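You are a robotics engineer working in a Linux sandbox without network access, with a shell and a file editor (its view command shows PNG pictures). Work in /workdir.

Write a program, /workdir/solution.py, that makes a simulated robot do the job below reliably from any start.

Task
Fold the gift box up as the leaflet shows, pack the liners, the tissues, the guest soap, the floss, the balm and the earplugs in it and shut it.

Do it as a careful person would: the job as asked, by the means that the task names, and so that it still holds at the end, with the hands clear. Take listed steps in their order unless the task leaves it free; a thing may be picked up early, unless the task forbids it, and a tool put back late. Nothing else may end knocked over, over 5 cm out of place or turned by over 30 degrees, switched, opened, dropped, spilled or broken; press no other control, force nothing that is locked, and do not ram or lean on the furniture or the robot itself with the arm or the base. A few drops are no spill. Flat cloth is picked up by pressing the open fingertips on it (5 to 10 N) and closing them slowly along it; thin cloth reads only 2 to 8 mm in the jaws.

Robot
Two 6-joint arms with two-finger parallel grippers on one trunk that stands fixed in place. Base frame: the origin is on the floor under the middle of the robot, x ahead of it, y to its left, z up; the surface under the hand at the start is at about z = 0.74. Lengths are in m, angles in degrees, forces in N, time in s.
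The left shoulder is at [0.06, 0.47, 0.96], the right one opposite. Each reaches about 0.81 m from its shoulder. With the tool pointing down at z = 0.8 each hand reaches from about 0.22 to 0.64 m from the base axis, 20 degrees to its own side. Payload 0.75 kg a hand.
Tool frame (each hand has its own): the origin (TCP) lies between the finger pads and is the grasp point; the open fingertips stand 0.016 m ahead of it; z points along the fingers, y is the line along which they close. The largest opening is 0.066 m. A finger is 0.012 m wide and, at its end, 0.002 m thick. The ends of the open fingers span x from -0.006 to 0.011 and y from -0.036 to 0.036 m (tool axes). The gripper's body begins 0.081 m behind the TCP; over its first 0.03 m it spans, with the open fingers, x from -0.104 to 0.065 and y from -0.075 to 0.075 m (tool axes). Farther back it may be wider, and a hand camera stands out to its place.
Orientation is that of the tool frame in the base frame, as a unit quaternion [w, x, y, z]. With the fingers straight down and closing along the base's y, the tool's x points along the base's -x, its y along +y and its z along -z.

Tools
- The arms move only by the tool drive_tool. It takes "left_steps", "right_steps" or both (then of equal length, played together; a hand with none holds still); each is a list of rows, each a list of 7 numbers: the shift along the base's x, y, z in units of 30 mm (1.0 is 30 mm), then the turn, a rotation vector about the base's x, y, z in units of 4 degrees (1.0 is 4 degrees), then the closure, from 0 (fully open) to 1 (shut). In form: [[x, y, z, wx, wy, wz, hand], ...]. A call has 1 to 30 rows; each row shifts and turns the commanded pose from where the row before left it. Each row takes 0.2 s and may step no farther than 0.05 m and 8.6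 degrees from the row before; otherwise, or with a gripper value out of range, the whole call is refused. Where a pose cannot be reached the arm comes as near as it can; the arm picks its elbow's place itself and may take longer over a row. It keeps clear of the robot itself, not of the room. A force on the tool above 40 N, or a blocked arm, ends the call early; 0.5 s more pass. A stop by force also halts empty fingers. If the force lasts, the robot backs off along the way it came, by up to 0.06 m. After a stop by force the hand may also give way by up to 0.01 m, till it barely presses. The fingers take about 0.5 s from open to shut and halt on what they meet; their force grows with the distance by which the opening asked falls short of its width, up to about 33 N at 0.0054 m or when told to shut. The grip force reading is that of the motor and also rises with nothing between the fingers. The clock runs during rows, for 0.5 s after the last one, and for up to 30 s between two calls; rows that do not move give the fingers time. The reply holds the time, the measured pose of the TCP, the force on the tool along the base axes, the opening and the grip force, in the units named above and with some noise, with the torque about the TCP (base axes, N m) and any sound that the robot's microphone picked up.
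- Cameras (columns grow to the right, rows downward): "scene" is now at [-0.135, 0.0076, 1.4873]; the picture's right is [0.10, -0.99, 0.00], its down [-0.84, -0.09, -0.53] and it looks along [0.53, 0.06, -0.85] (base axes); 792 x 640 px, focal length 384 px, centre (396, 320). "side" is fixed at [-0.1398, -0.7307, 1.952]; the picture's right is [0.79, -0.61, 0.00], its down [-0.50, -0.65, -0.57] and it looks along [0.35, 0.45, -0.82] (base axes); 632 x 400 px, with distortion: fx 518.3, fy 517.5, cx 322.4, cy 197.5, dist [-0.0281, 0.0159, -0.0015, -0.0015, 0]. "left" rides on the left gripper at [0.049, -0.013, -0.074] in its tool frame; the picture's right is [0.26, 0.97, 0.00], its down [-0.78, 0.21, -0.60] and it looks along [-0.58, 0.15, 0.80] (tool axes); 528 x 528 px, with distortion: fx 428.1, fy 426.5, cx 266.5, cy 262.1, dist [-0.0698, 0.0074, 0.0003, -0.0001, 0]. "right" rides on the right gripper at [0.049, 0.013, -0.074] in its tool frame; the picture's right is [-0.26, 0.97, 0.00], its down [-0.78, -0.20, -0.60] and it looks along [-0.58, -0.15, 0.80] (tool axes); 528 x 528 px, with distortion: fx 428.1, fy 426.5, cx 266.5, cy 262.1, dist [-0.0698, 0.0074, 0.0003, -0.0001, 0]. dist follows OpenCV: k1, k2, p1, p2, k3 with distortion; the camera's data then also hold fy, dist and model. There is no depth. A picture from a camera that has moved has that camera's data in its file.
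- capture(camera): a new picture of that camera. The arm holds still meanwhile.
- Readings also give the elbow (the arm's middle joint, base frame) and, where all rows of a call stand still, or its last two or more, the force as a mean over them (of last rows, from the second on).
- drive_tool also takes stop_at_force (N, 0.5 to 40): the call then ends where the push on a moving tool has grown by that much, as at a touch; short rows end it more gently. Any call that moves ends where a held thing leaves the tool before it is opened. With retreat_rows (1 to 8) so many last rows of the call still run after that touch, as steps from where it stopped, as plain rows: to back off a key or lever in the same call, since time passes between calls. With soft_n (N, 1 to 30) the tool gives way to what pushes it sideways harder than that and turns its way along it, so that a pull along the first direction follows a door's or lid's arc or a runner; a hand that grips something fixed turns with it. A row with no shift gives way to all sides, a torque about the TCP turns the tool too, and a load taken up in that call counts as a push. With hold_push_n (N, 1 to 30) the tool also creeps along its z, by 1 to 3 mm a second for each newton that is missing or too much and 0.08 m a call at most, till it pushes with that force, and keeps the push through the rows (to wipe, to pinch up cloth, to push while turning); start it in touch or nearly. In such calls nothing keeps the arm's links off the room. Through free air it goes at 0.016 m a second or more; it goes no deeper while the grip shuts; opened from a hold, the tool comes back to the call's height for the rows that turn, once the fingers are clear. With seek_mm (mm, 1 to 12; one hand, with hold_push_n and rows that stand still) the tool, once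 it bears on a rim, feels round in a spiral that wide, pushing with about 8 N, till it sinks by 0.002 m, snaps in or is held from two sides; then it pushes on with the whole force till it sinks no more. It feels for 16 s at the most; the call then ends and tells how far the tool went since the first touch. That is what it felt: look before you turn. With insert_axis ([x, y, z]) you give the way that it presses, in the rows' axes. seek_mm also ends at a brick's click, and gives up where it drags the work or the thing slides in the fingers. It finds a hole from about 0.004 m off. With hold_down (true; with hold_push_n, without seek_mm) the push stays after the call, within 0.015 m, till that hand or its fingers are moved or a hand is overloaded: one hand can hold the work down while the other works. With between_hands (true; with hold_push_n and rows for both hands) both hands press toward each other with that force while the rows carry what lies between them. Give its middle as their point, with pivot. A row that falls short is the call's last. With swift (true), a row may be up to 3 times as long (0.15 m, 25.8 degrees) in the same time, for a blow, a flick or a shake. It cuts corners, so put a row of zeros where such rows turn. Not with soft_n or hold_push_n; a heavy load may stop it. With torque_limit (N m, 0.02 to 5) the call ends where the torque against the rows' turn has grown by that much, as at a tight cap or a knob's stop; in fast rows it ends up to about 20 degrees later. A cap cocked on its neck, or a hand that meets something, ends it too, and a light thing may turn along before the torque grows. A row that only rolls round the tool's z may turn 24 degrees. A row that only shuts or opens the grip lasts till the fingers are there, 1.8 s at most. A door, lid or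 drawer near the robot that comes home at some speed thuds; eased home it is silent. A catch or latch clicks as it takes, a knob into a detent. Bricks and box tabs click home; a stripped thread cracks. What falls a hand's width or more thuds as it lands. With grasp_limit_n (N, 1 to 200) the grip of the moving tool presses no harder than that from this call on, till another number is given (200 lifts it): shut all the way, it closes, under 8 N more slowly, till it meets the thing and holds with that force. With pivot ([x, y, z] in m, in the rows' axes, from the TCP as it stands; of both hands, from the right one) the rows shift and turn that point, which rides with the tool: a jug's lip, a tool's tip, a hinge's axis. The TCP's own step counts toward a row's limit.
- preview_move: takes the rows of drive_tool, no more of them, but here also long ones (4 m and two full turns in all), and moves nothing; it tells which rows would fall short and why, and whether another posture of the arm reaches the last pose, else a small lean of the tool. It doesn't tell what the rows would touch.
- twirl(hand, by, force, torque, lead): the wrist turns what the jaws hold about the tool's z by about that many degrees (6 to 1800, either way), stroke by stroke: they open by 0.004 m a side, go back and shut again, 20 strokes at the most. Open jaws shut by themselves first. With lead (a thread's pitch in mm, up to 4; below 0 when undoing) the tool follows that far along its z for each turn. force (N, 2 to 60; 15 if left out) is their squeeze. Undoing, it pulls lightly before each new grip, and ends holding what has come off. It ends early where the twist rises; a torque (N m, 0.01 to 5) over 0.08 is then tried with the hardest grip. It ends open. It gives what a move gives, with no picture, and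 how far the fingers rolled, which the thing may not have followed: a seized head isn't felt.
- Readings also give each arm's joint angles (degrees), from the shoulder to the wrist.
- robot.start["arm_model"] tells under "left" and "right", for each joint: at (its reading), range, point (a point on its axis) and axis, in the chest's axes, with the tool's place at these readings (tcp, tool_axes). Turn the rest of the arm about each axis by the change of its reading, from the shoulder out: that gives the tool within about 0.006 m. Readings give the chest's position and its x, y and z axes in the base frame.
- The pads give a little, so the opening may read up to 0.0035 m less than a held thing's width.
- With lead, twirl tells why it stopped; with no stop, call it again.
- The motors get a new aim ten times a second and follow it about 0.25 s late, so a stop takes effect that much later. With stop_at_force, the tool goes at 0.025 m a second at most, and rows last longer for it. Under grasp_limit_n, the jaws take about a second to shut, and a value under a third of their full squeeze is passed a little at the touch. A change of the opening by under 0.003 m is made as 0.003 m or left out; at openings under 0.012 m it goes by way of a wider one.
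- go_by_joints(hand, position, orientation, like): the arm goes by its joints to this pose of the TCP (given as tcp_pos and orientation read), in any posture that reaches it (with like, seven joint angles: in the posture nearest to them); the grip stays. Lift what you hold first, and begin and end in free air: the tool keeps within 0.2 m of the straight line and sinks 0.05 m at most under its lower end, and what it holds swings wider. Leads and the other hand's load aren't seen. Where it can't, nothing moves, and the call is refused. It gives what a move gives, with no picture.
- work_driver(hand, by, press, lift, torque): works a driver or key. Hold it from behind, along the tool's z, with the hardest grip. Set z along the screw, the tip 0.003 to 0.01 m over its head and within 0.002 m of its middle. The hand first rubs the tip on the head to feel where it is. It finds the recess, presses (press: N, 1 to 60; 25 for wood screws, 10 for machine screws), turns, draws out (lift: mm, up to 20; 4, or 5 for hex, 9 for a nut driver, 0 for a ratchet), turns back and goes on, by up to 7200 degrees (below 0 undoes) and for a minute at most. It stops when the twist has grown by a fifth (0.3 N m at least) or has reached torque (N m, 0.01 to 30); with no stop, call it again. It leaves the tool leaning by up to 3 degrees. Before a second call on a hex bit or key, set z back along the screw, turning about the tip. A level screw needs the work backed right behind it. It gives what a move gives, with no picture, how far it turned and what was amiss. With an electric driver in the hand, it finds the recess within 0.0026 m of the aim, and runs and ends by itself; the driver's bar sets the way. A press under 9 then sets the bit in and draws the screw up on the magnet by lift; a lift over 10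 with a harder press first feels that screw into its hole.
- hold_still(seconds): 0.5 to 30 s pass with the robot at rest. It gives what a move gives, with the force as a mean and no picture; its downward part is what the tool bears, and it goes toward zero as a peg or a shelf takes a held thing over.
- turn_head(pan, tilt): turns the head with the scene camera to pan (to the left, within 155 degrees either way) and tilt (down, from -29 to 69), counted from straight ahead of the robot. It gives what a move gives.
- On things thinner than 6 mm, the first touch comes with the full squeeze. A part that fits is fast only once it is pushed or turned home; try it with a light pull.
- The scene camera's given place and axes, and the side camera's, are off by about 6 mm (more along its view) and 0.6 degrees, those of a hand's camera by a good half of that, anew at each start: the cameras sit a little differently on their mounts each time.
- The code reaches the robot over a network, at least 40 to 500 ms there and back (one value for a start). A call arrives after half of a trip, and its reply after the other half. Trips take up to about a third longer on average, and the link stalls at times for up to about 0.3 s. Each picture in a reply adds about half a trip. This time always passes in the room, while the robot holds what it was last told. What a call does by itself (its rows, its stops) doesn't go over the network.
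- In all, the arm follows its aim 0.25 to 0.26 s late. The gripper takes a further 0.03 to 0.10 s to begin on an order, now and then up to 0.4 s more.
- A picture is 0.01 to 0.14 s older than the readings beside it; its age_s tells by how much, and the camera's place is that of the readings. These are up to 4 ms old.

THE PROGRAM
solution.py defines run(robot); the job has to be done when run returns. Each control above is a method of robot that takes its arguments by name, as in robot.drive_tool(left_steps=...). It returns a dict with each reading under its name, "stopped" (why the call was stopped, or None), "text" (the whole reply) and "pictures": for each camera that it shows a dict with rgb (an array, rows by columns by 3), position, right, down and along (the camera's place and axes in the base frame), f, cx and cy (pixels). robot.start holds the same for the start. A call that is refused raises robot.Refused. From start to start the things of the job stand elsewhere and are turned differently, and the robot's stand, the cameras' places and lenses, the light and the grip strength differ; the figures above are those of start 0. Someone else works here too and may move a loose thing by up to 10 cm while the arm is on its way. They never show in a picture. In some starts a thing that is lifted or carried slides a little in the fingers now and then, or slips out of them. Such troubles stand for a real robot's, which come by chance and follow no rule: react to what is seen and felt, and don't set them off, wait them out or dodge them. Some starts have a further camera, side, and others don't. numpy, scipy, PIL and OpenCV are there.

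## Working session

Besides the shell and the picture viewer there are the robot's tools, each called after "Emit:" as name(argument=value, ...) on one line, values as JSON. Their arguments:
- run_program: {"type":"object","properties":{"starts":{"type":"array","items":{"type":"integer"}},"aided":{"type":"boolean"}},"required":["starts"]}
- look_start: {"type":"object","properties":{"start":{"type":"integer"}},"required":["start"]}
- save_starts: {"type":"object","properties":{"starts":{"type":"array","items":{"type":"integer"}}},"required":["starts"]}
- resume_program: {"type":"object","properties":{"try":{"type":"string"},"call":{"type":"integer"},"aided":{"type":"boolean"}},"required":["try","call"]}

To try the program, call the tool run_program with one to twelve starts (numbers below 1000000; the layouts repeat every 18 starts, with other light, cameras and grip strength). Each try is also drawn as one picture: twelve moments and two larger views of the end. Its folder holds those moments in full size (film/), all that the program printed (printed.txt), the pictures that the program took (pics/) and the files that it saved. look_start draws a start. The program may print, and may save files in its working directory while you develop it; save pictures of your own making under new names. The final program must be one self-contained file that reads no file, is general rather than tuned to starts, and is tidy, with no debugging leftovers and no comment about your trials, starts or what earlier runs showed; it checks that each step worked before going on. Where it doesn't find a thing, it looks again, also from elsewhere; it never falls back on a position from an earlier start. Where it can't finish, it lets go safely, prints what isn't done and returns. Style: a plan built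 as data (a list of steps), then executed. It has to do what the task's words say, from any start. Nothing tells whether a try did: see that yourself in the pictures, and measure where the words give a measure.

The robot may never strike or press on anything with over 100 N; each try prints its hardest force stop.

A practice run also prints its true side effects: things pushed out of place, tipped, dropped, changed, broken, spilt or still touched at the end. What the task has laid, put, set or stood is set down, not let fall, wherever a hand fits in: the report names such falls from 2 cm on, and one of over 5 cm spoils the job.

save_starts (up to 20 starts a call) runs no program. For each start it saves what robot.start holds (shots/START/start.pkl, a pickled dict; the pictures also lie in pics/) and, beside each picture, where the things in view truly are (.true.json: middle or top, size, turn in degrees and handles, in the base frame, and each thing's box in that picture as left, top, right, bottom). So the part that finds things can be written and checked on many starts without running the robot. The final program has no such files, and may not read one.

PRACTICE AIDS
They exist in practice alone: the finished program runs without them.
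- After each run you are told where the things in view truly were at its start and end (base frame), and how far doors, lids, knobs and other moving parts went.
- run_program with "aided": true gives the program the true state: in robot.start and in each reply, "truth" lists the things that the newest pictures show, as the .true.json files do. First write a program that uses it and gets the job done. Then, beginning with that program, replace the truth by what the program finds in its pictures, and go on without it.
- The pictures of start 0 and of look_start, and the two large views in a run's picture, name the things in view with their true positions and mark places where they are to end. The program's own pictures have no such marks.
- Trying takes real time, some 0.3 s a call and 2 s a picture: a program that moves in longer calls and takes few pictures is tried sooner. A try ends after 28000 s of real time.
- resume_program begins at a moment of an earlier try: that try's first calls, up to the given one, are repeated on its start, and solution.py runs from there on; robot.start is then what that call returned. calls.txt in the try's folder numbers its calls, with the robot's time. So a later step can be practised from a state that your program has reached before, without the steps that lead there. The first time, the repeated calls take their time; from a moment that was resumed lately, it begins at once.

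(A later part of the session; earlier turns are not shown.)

View /workdir/v/a.png

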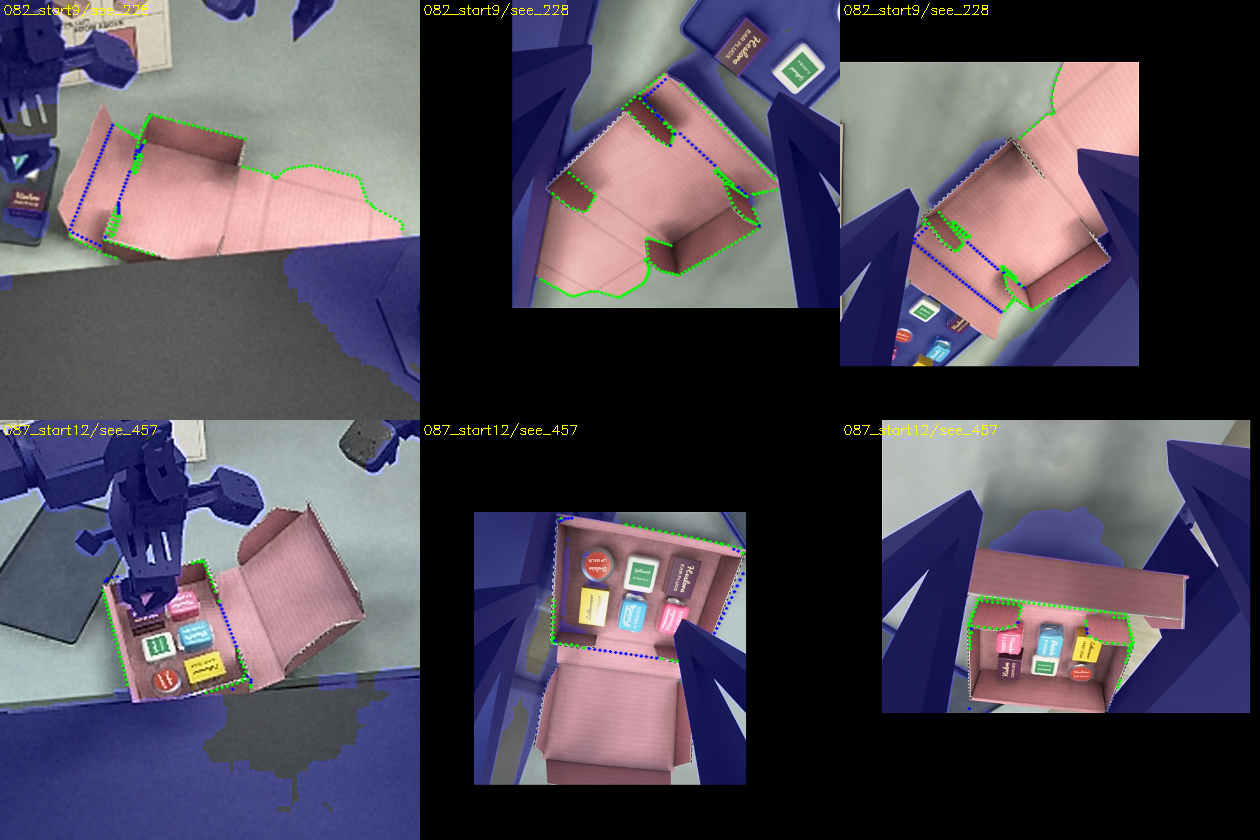

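```bash
cd /workdir; ls; wc -l src/*.py; cat src/a_geometry.py src/b_arms.py
```

```text
allv.pkl
cal_003_start13.pkl
cal_003_start16.pkl
cal_003_start6.pkl
dev.py
exp.py
kin.py
l1
lg
lib0.py
mk.sh
o1.txt
o2.txt
off.py
pics
pv.py
runs
sheet.py
shots
show.py
solution.py
src
src_old
start0
t1.py
t10.py
t11.py
t12.py
t13.py
t14.py
t15.py
t16.py
t2.py
t20.py
t21.py
t22.py
t23.py
t24.py
t25.py
t26.py
t27.py
t28.py
t3.py
t30.py
t31.py
t4.py
t5.py
t6.py
t7.py
t8.py
t9.py
v
  110 src/a_geometry.py
  255 src/b_arms.py
  137 src/c_box.py
  199 src/d_sight.py
  183 src/dd_fit.py
  105 src/e_hands.py
  263 src/f_ways.py
   49 src/g_goods.py
  372 src/h_job.py
   41 src/i_plan.py
  159 src/x_dev.py
 1873 total
import contextlib
import itertools
import re
from collections import namedtuple

import cv2
import numpy as np
from scipy.ndimage import gaussian_filter, map_coordinates, maximum_filter1d
from scipy.optimize import least_squares
from scipy.spatial import ConvexHull, cKDTree
from scipy.spatial.transform import Rotation

# ---------------------------------------------------------------- geometry

MM = 1e-3
TABLE = 0.74
DECK_FRONT, DECK_TOP = 0.18, 0.833      # the plate on which the arms stand
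UP = np.array([0.0, 0.0, 1.0])
DOWN = np.diag([-1.0, 1.0, -1.0])


class Trouble(Exception):
    """A step did not work and could not be put right."""


def unit(v):
    v = np.asarray(v, float)
    return v / (np.linalg.norm(v, axis=-1, keepdims=True) + 1e-12)


def turn(axis, degrees):
    """Rotation matrix about a unit axis."""
    x, y, z = axis
    c, s = np.cos(np.radians(degrees)), np.sin(np.radians(degrees))
    k = 1 - c
    return np.array([[c + x * x * k, x * y * k - z * s, x * z * k + y * s],
                     [x * y * k + z * s, c + y * y * k, y * z * k - x * s],
                     [x * z * k - y * s, y * z * k + x * s, c + z * z * k]])


def rot_x(degrees):
    return turn((1, 0, 0), degrees)


def rot_y(degrees):
    return turn((0, 1, 0), degrees)


def rot_z(degrees):
    return turn((0, 0, 1), degrees)


def from_vector(degrees):
    size = float(np.linalg.norm(degrees))
    return turn(np.asarray(degrees) / size, size) if size > 1e-12 else np.eye(3)


def to_vector(matrix):
    return Rotation.from_matrix(matrix).as_rotvec(degrees=True)


def wrap(degrees, period=360.0):
    return (degrees + period / 2) % period - period / 2


def span(first, last, step):
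    return np.linspace(first, last, int(np.ceil(abs(last - first) / step)) + 1)


class Pose:
    """A frame: its origin p and its axes, the columns of R."""

    def __init__(self, p=(0, 0, 0), R=None):
        self.p = np.array(p, float)
        self.R = np.eye(3) if R is None else np.array(R, float)

    def __matmul__(self, other):
        return Pose(self.p + self.R @ other.p, self.R @ other.R)

    def __call__(self, points):
        return np.asarray(points, float) @ self.R.T + self.p

    def inverse(self):
        return Pose(-self.R.T @ self.p, self.R.T)

    def shifted(self, by):
        return Pose(self.p + by, self.R)

    def toward(self, other, share):
        swing = to_vector(other.R @ self.R.T)
        return Pose(self.p + share * (other.p - self.p), from_vector(share * swing) @ self.R)

    def gap(self, other):
        """Distance and angle to another frame."""
        return np.linalg.norm(other.p - self.p), np.linalg.norm(to_vector(other.R @ self.R.T))


def about(point, axis, degrees):
    """The motion that turns about a line."""
    R = turn(axis, degrees)
    return Pose(np.asarray(point) - R @ point, R)


def on_table(x, y, yaw):
    return Pose((x, y, TABLE), rot_z(yaw))


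def yaw_of(pose):
    return np.degrees(np.arctan2(pose.R[1, 0], pose.R[0, 0]))


# -------------------------------------------------------------------- arms

UPPER_ARM = np.array([0.0596, 0.0, 0.3])
FOREARM, WRIST_TO_TCP = 0.3, 0.1998
JOINT_RANGE = np.array([[-175, 175], [-104, 70], [2, 178], [-175, 175], [-105, 126], [-175, 175]])
SAG = np.array([0.0, 0.21, 0.09, 1.1, 0.9, 0.0])           # degrees per N m of gravity load
FRICTION = np.array([0.19, 0.38, 0.42, 0.22, 0.28, 0.2])   # dead band in degrees, unloaded
FRICTION_PER_LOAD = np.array([0.0, 0.12, 0.0, 0.0, 0.0, 0.0])
FLEX = np.array([0.0, 0.0, 0.0, 0.25, 0.3, 0.0])           # unread bending, degrees per N m
YIELD = np.array([0.37, 0.22, 0.12, 0.65, 0.5, 1.0])       # degrees per N m that the hand exerts
OPENING = 0.066
FINGERTIP = np.array([2.6, 33.1, 16.5]) * MM               # middle of an open finger's end


class Aim:
    """What a hand is to do: its pose, the gap of its fingers, and the force with which it pushes."""

    def __init__(self, pose, gap, push=(0, 0, 0)):
        self.pose, self.gap, self.push = pose, gap, np.array(push, float)

    def toward(self, other, share):
        return Aim(self.pose.toward(other.pose, share), other.gap, self.push + share * (other.push - self.push))

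    def shifted(self, by):
        return Aim(self.pose.shifted(by), self.gap, self.push)

    def backed(self, distance):
        return self.shifted(-distance * self.pose.R[:, 2])

    def pushing(self, push):
        return Aim(self.pose, self.gap, push)

    def opened(self, gap):
        return Aim(self.pose, gap, self.push)

    def rows_to(self, other, step, swing):
        distance, angle = self.pose.gap(other.pose)
        return max(1, int(np.ceil(max(distance / step, angle / swing, np.linalg.norm(other.push - self.push) / 4) - 1e-6)))


class Arm:
    """One arm's kinematics, the errors of its readings, and what it was last told."""

    def __init__(self, name):
        self.name = name
        self.side = s = 1 if name == 'left' else -1
        self.shoulder = np.array([0.06, 0.47 * s, 0.96])
        axes = [[0.2558 * s, 0.9667, 0], [-0.7755, 0.2052 * s, -0.597], [-0.5771, 0.1526 * s, 0.8023]]
        self.drawn_mount = Pose((0.0485, -0.0129 * s, -0.0741), Rotation.from_matrix(np.transpose(axes)).as_matrix())
        self.errors = np.zeros(17)      # joint offsets; camera turn and shift; base shift and tilt (degrees, mm)
        self.joints = np.zeros(6)       # as last read
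        self.told = Pose()              # the commanded pose, in the robot's own terms
        self.sure = False               # whether that pose is known exactly
        self.aim = Aim(Pose(), OPENING)
        self.meant = np.zeros(6)        # joint angles that the last command was to bring about
        self.drift = np.zeros(6)        # the way each joint last moved
        self.gap = OPENING
        self.force = np.zeros(3)

    def chain(self, q):
        """Points on the joints' axes, the axes, and the tool's pose."""
        s = self.side
        R = rot_z(-s * q[0])
        axes = [np.array([0, 0, -s]), R[:, 1], R[:, 1]]
        R = R @ rot_y(q[1])
        elbow = self.shoulder + R @ UPPER_ARM
        R = R @ rot_y(q[2])
        wrist = elbow + FOREARM * R[:, 2]
        axes.append(-s * R[:, 2])
        R = R @ rot_z(-s * q[3])
        axes.append(R[:, 1])
        R = R @ rot_y(q[4]) @ rot_z(-s * q[5])
        axes.append(-s * R[:, 2])
        points = np.array([self.shoulder, self.shoulder, elbow, wrist, wrist, wrist])
        return points, np.array(axes), Pose(wrist + WRIST_TO_TCP * R[:, 2], R)

    def forward(self, q):
        return self.chain(q)[2]

    def inverse(self, pose):
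        """Elbow-up joint angles for a pose; one out of reach gives the arm stretched as far as keeps its elbow up."""
        s = self.side
        w = pose.p - WRIST_TO_TCP * pose.R[:, 2] - self.shoulder
        a, b = np.linalg.norm(UPPER_ARM), FOREARM
        d = min(np.linalg.norm(w), a + b - 0.004)
        heading = np.degrees(np.arctan2(w[1], w[0]))
        upper = np.arctan2(np.hypot(w[0], w[1]), w[2]) - np.arccos((a * a + d * d - b * b) / (2 * a * d))
        fore = np.degrees(upper + np.pi - np.arccos((a * a + b * b - d * d) / (2 * a * b)))
        lift = np.degrees(upper - np.arctan2(UPPER_ARM[0], UPPER_ARM[2]))
        M = (rot_z(heading) @ rot_y(fore)).T @ pose.R
        roll = np.degrees(np.arctan2(M[1, 2], M[0, 2]))
        bend = np.degrees(np.arccos(np.clip(M[2, 2], -1, 1)))
        spin = np.degrees(np.arctan2(M[2, 1], -M[2, 0]))
        return np.array([-s * heading, lift, fore - lift, -s * roll, bend, -s * spin])

    def slack(self, pose):
        """How much farther the arm could stretch at this pose."""
        wrist = pose.p - WRIST_TO_TCP * pose.R[:, 2]
        return np.linalg.norm(UPPER_ARM) + FOREARM - np.linalg.norm(wrist - self.shoulder)

    def loads(self, q):
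        """Gravity's torque on each joint."""
        points, axes, tool = self.chain(q)
        shoulder, elbow, wrist = points[1], points[2], points[3]
        places = np.array([0.3 * shoulder + 0.7 * elbow, 0.65 * elbow + 0.35 * wrist, 0.15 * elbow + 0.85 * wrist,
                           wrist + 0.05 * tool.R[:, 2], wrist + 0.115 * tool.R[:, 2]])
        weights = 9.81 * np.array([0.79, 0.32, 0.41, 0.115, 0.55])
        torques = np.zeros(6)
        for j in range(1, 6):
            lever = weights[j - 1:] @ (places[j - 1:] - points[j])
            torques[j] = axes[j][1] * lever[0] - axes[j][0] * lever[1]
        return torques

    def true_pose(self, q, errors=None):
        errors = self.errors if errors is None else errors
        return self.base(errors) @ self.forward(q + errors[:6] + FLEX * self.loads(q))

    def base(self, errors):
        return Pose(self.shoulder + errors[12:15] * MM, from_vector([*errors[15:], 0])) @ Pose(-self.shoulder)

    def mount(self, errors=None):
        errors = self.errors if errors is None else errors
        return Pose(self.drawn_mount.p + errors[9:12] * MM, from_vector(errors[6:9]) @ self.drawn_mount.R)

    def joints_for(self, pose):
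        """The readings at which the tool truly has this pose."""
        q = self.inverse(self.base(self.errors).inverse() @ pose)
        return q - self.errors[:6] - FLEX * self.loads(q)

    def reaches(self, pose, margin=2.0):
        q = self.joints_for(pose)
        inside = np.all(q > JOINT_RANGE[:, 0] + margin) and np.all(q < JOINT_RANGE[:, 1] - margin)
        return bool(inside and self.slack(pose) > 0.004 and q[4] > 5)

    def follows(self, aims):
        """Whether the arm can go through these aims without turning its wrist over."""
        rolls = [self.joints_for(aim.pose)[5] for aim in aims]
        return all(self.reaches(aim.pose) for aim in aims) and np.abs(np.diff(rolls)).max(initial=0) < 90

    @property
    def pose(self):
        return self.true_pose(self.joints)

    def command_for(self, aim):
        """The command that brings an aim about against sag, friction and the arm's give."""
        q = self.joints_for(aim.pose)
        moves = np.abs(q - self.meant) > 0.03
        self.drift = np.where(moves, np.sign(q - self.meant), self.drift)
        self.meant = np.where(moves, q, self.meant)
        load = self.loads(q)
        points, axes, tool = self.chain(q)
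        effort = np.cross(axes, tool(FINGERTIP * [1, 0, 1]) - points) @ aim.push
        return self.forward(q + self.drift * (FRICTION + FRICTION_PER_LOAD * np.abs(load)) - SAG * load + YIELD * effort)

    def way_to(self, aim, height):
        """A way through free air to a place over an aim, with the TCP no lower than a height."""
        start, end = [Aim(Pose([*a.pose.p[:2], max(a.pose.p[2], height)], a.pose.R), a.gap) for a in (self.aim, aim)]
        first, last = self.joints_for(start.pose), self.joints_for(end.pose)
        shares = np.linspace(0, 1, int(np.abs(last - first)[3:].max() > 70) * 4 + 2)[1:-1]
        between = [Aim(Pose(start.toward(end, share).pose.p, self.true_pose(first + share * (last - first)).R), end.gap) for share in shares]
        return [start] * int(start.pose.p[2] > self.aim.pose.p[2] + MM) + between + [end]

    def read(self, reply):
        w, x, y, z = reply[self.name + '_orientation']
        pose = Pose(reply[self.name + '_tcp_pos'], Rotation.from_quat([x, y, z, w]).as_matrix())
        self.joints = self.refined(np.delete(np.array(reply[self.name + '_joint angles'], float), 2), pose)
        self.gap = reply[self.name + '_finger_gap']
        self.force = np.array(reply[self.name + '_wrist_force'], float)

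    def refined(self, q, pose):
        """Joint angles near q that give the tool's reading, which has more digits than theirs."""
        for _ in range(2):
            points, axes, tool = self.chain(q)
            jacobian = np.vstack([np.cross(axes, tool.p - points).T * np.pi / 180 / MM, axes.T * 2])
            miss = np.r_[(pose.p - tool.p) / MM, to_vector(pose.R @ tool.R.T) * 2]
            q = q + np.linalg.solve(jacobian.T @ jacobian + 0.01 * np.eye(6), jacobian.T @ miss)
        return q


class Body:
    """Moves both arms through true poses."""

    def __init__(self, robot):
        self.robot = robot
        self.arms = {name: Arm(name) for name in ('left', 'right')}
        self.left, self.right = self.arms['left'], self.arms['right']
        self.reply, self.clicks = None, 0
        self.take(robot.start)

    def take(self, reply):
        self.reply = reply
        self.clicks += reply.get('text', '').count('click')
        for arm in self.arms.values():
            arm.read(reply)
        return reply

    def send_to(self, arm, pose):
        """A move by the joints, after which the commanded pose is known exactly."""
        x, y, z, w = Rotation.from_matrix(pose.R).as_quat()
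        self.take(self.robot.go_by_joints(hand=arm.name, position=[float(v) for v in pose.p],
                                          orientation=[float(v) for v in (w, x, y, z)]))
        arm.told, arm.sure = pose, True
        self.start_afresh(arm)

    @staticmethod
    def start_afresh(arm):
        arm.aim, arm.meant, arm.drift = Aim(arm.pose, arm.aim.gap), arm.joints.copy(), np.zeros(6)

    def move(self, ways, step=0.03, swing=6.5, **options):
        """Takes the hands through their aims side by side. An aim may be given as (aim, step) for its own pace."""
        stages, last = [], {arm: arm.aim for arm in ways}
        for i in range(max(len(way) for way in ways.values())):
            legs = {}
            for arm, way in ways.items():
                aim = way[i] if i < len(way) else last[arm]
                legs[arm] = (last[arm], *(aim if isinstance(aim, tuple) else (aim, step)))
            count = max(start.rows_to(end, pace, swing) for start, end, pace in legs.values())
            stages += [{arm: start.toward(end, k / count) for arm, (start, end, _) in legs.items()} for k in range(1, count + 1)]
            last = stages[-1]
        for _ in range(4):
            stages = self.play(stages, options)
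            if not stages:
                return
        raise Trouble('the card keeps slipping from the fingers')

    def play(self, stages, options):
        """Drives through the stages. Gives those that are left where the fingers merely lost touch with something."""
        rows, owners = {arm: [] for arm in stages[0]}, []
        for i, stage in enumerate(stages):
            owners += [i] * self.add_rows(rows, stage)
        for begin in range(0, len(owners), 30):
            reply = self.take(self.robot.drive_tool(**{arm.name + '_steps': rows[arm][begin:begin + 30] for arm in rows}, **options))
            why = reply['stopped'] or next((line for line in reply['text'].splitlines() if 'out of reach' in line), None)
            if why:
                for arm in self.arms.values():
                    arm.told, arm.sure = arm.forward(arm.joints), False
                row = re.search(r'row (\d+)', why)
                if not row or 'left the tool' not in why:
                    raise Trouble('an arm was stopped: ' + why)
                left = stages[owners[min(begin + int(row.group(1)) - 1, len(owners) - 1)]:]
                return [{**{arm: arm.aim for arm in self.arms.values()}, **stage} for stage in left]
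        return []

    @staticmethod
    def add_rows(rows, aims):
        commands = {arm: arm.command_for(aim) for arm, aim in aims.items()}
        count = max(int(max(np.divide(arm.told.gap(command), (0.048, 8.4)))) + 1 for arm, command in commands.items())
        for arm, command in commands.items():
            shift = (command.p - arm.told.p) / 0.03 / count
            swing = to_vector(command.R @ arm.told.R.T) / 4 / count
            closure = np.clip(1 - aims[arm].gap / OPENING, 0, 1)
            rows[arm] += [[float(v) for v in (*shift, *swing, closure)]] * count
            arm.told, arm.aim = command, aims[arm]
        return count
```

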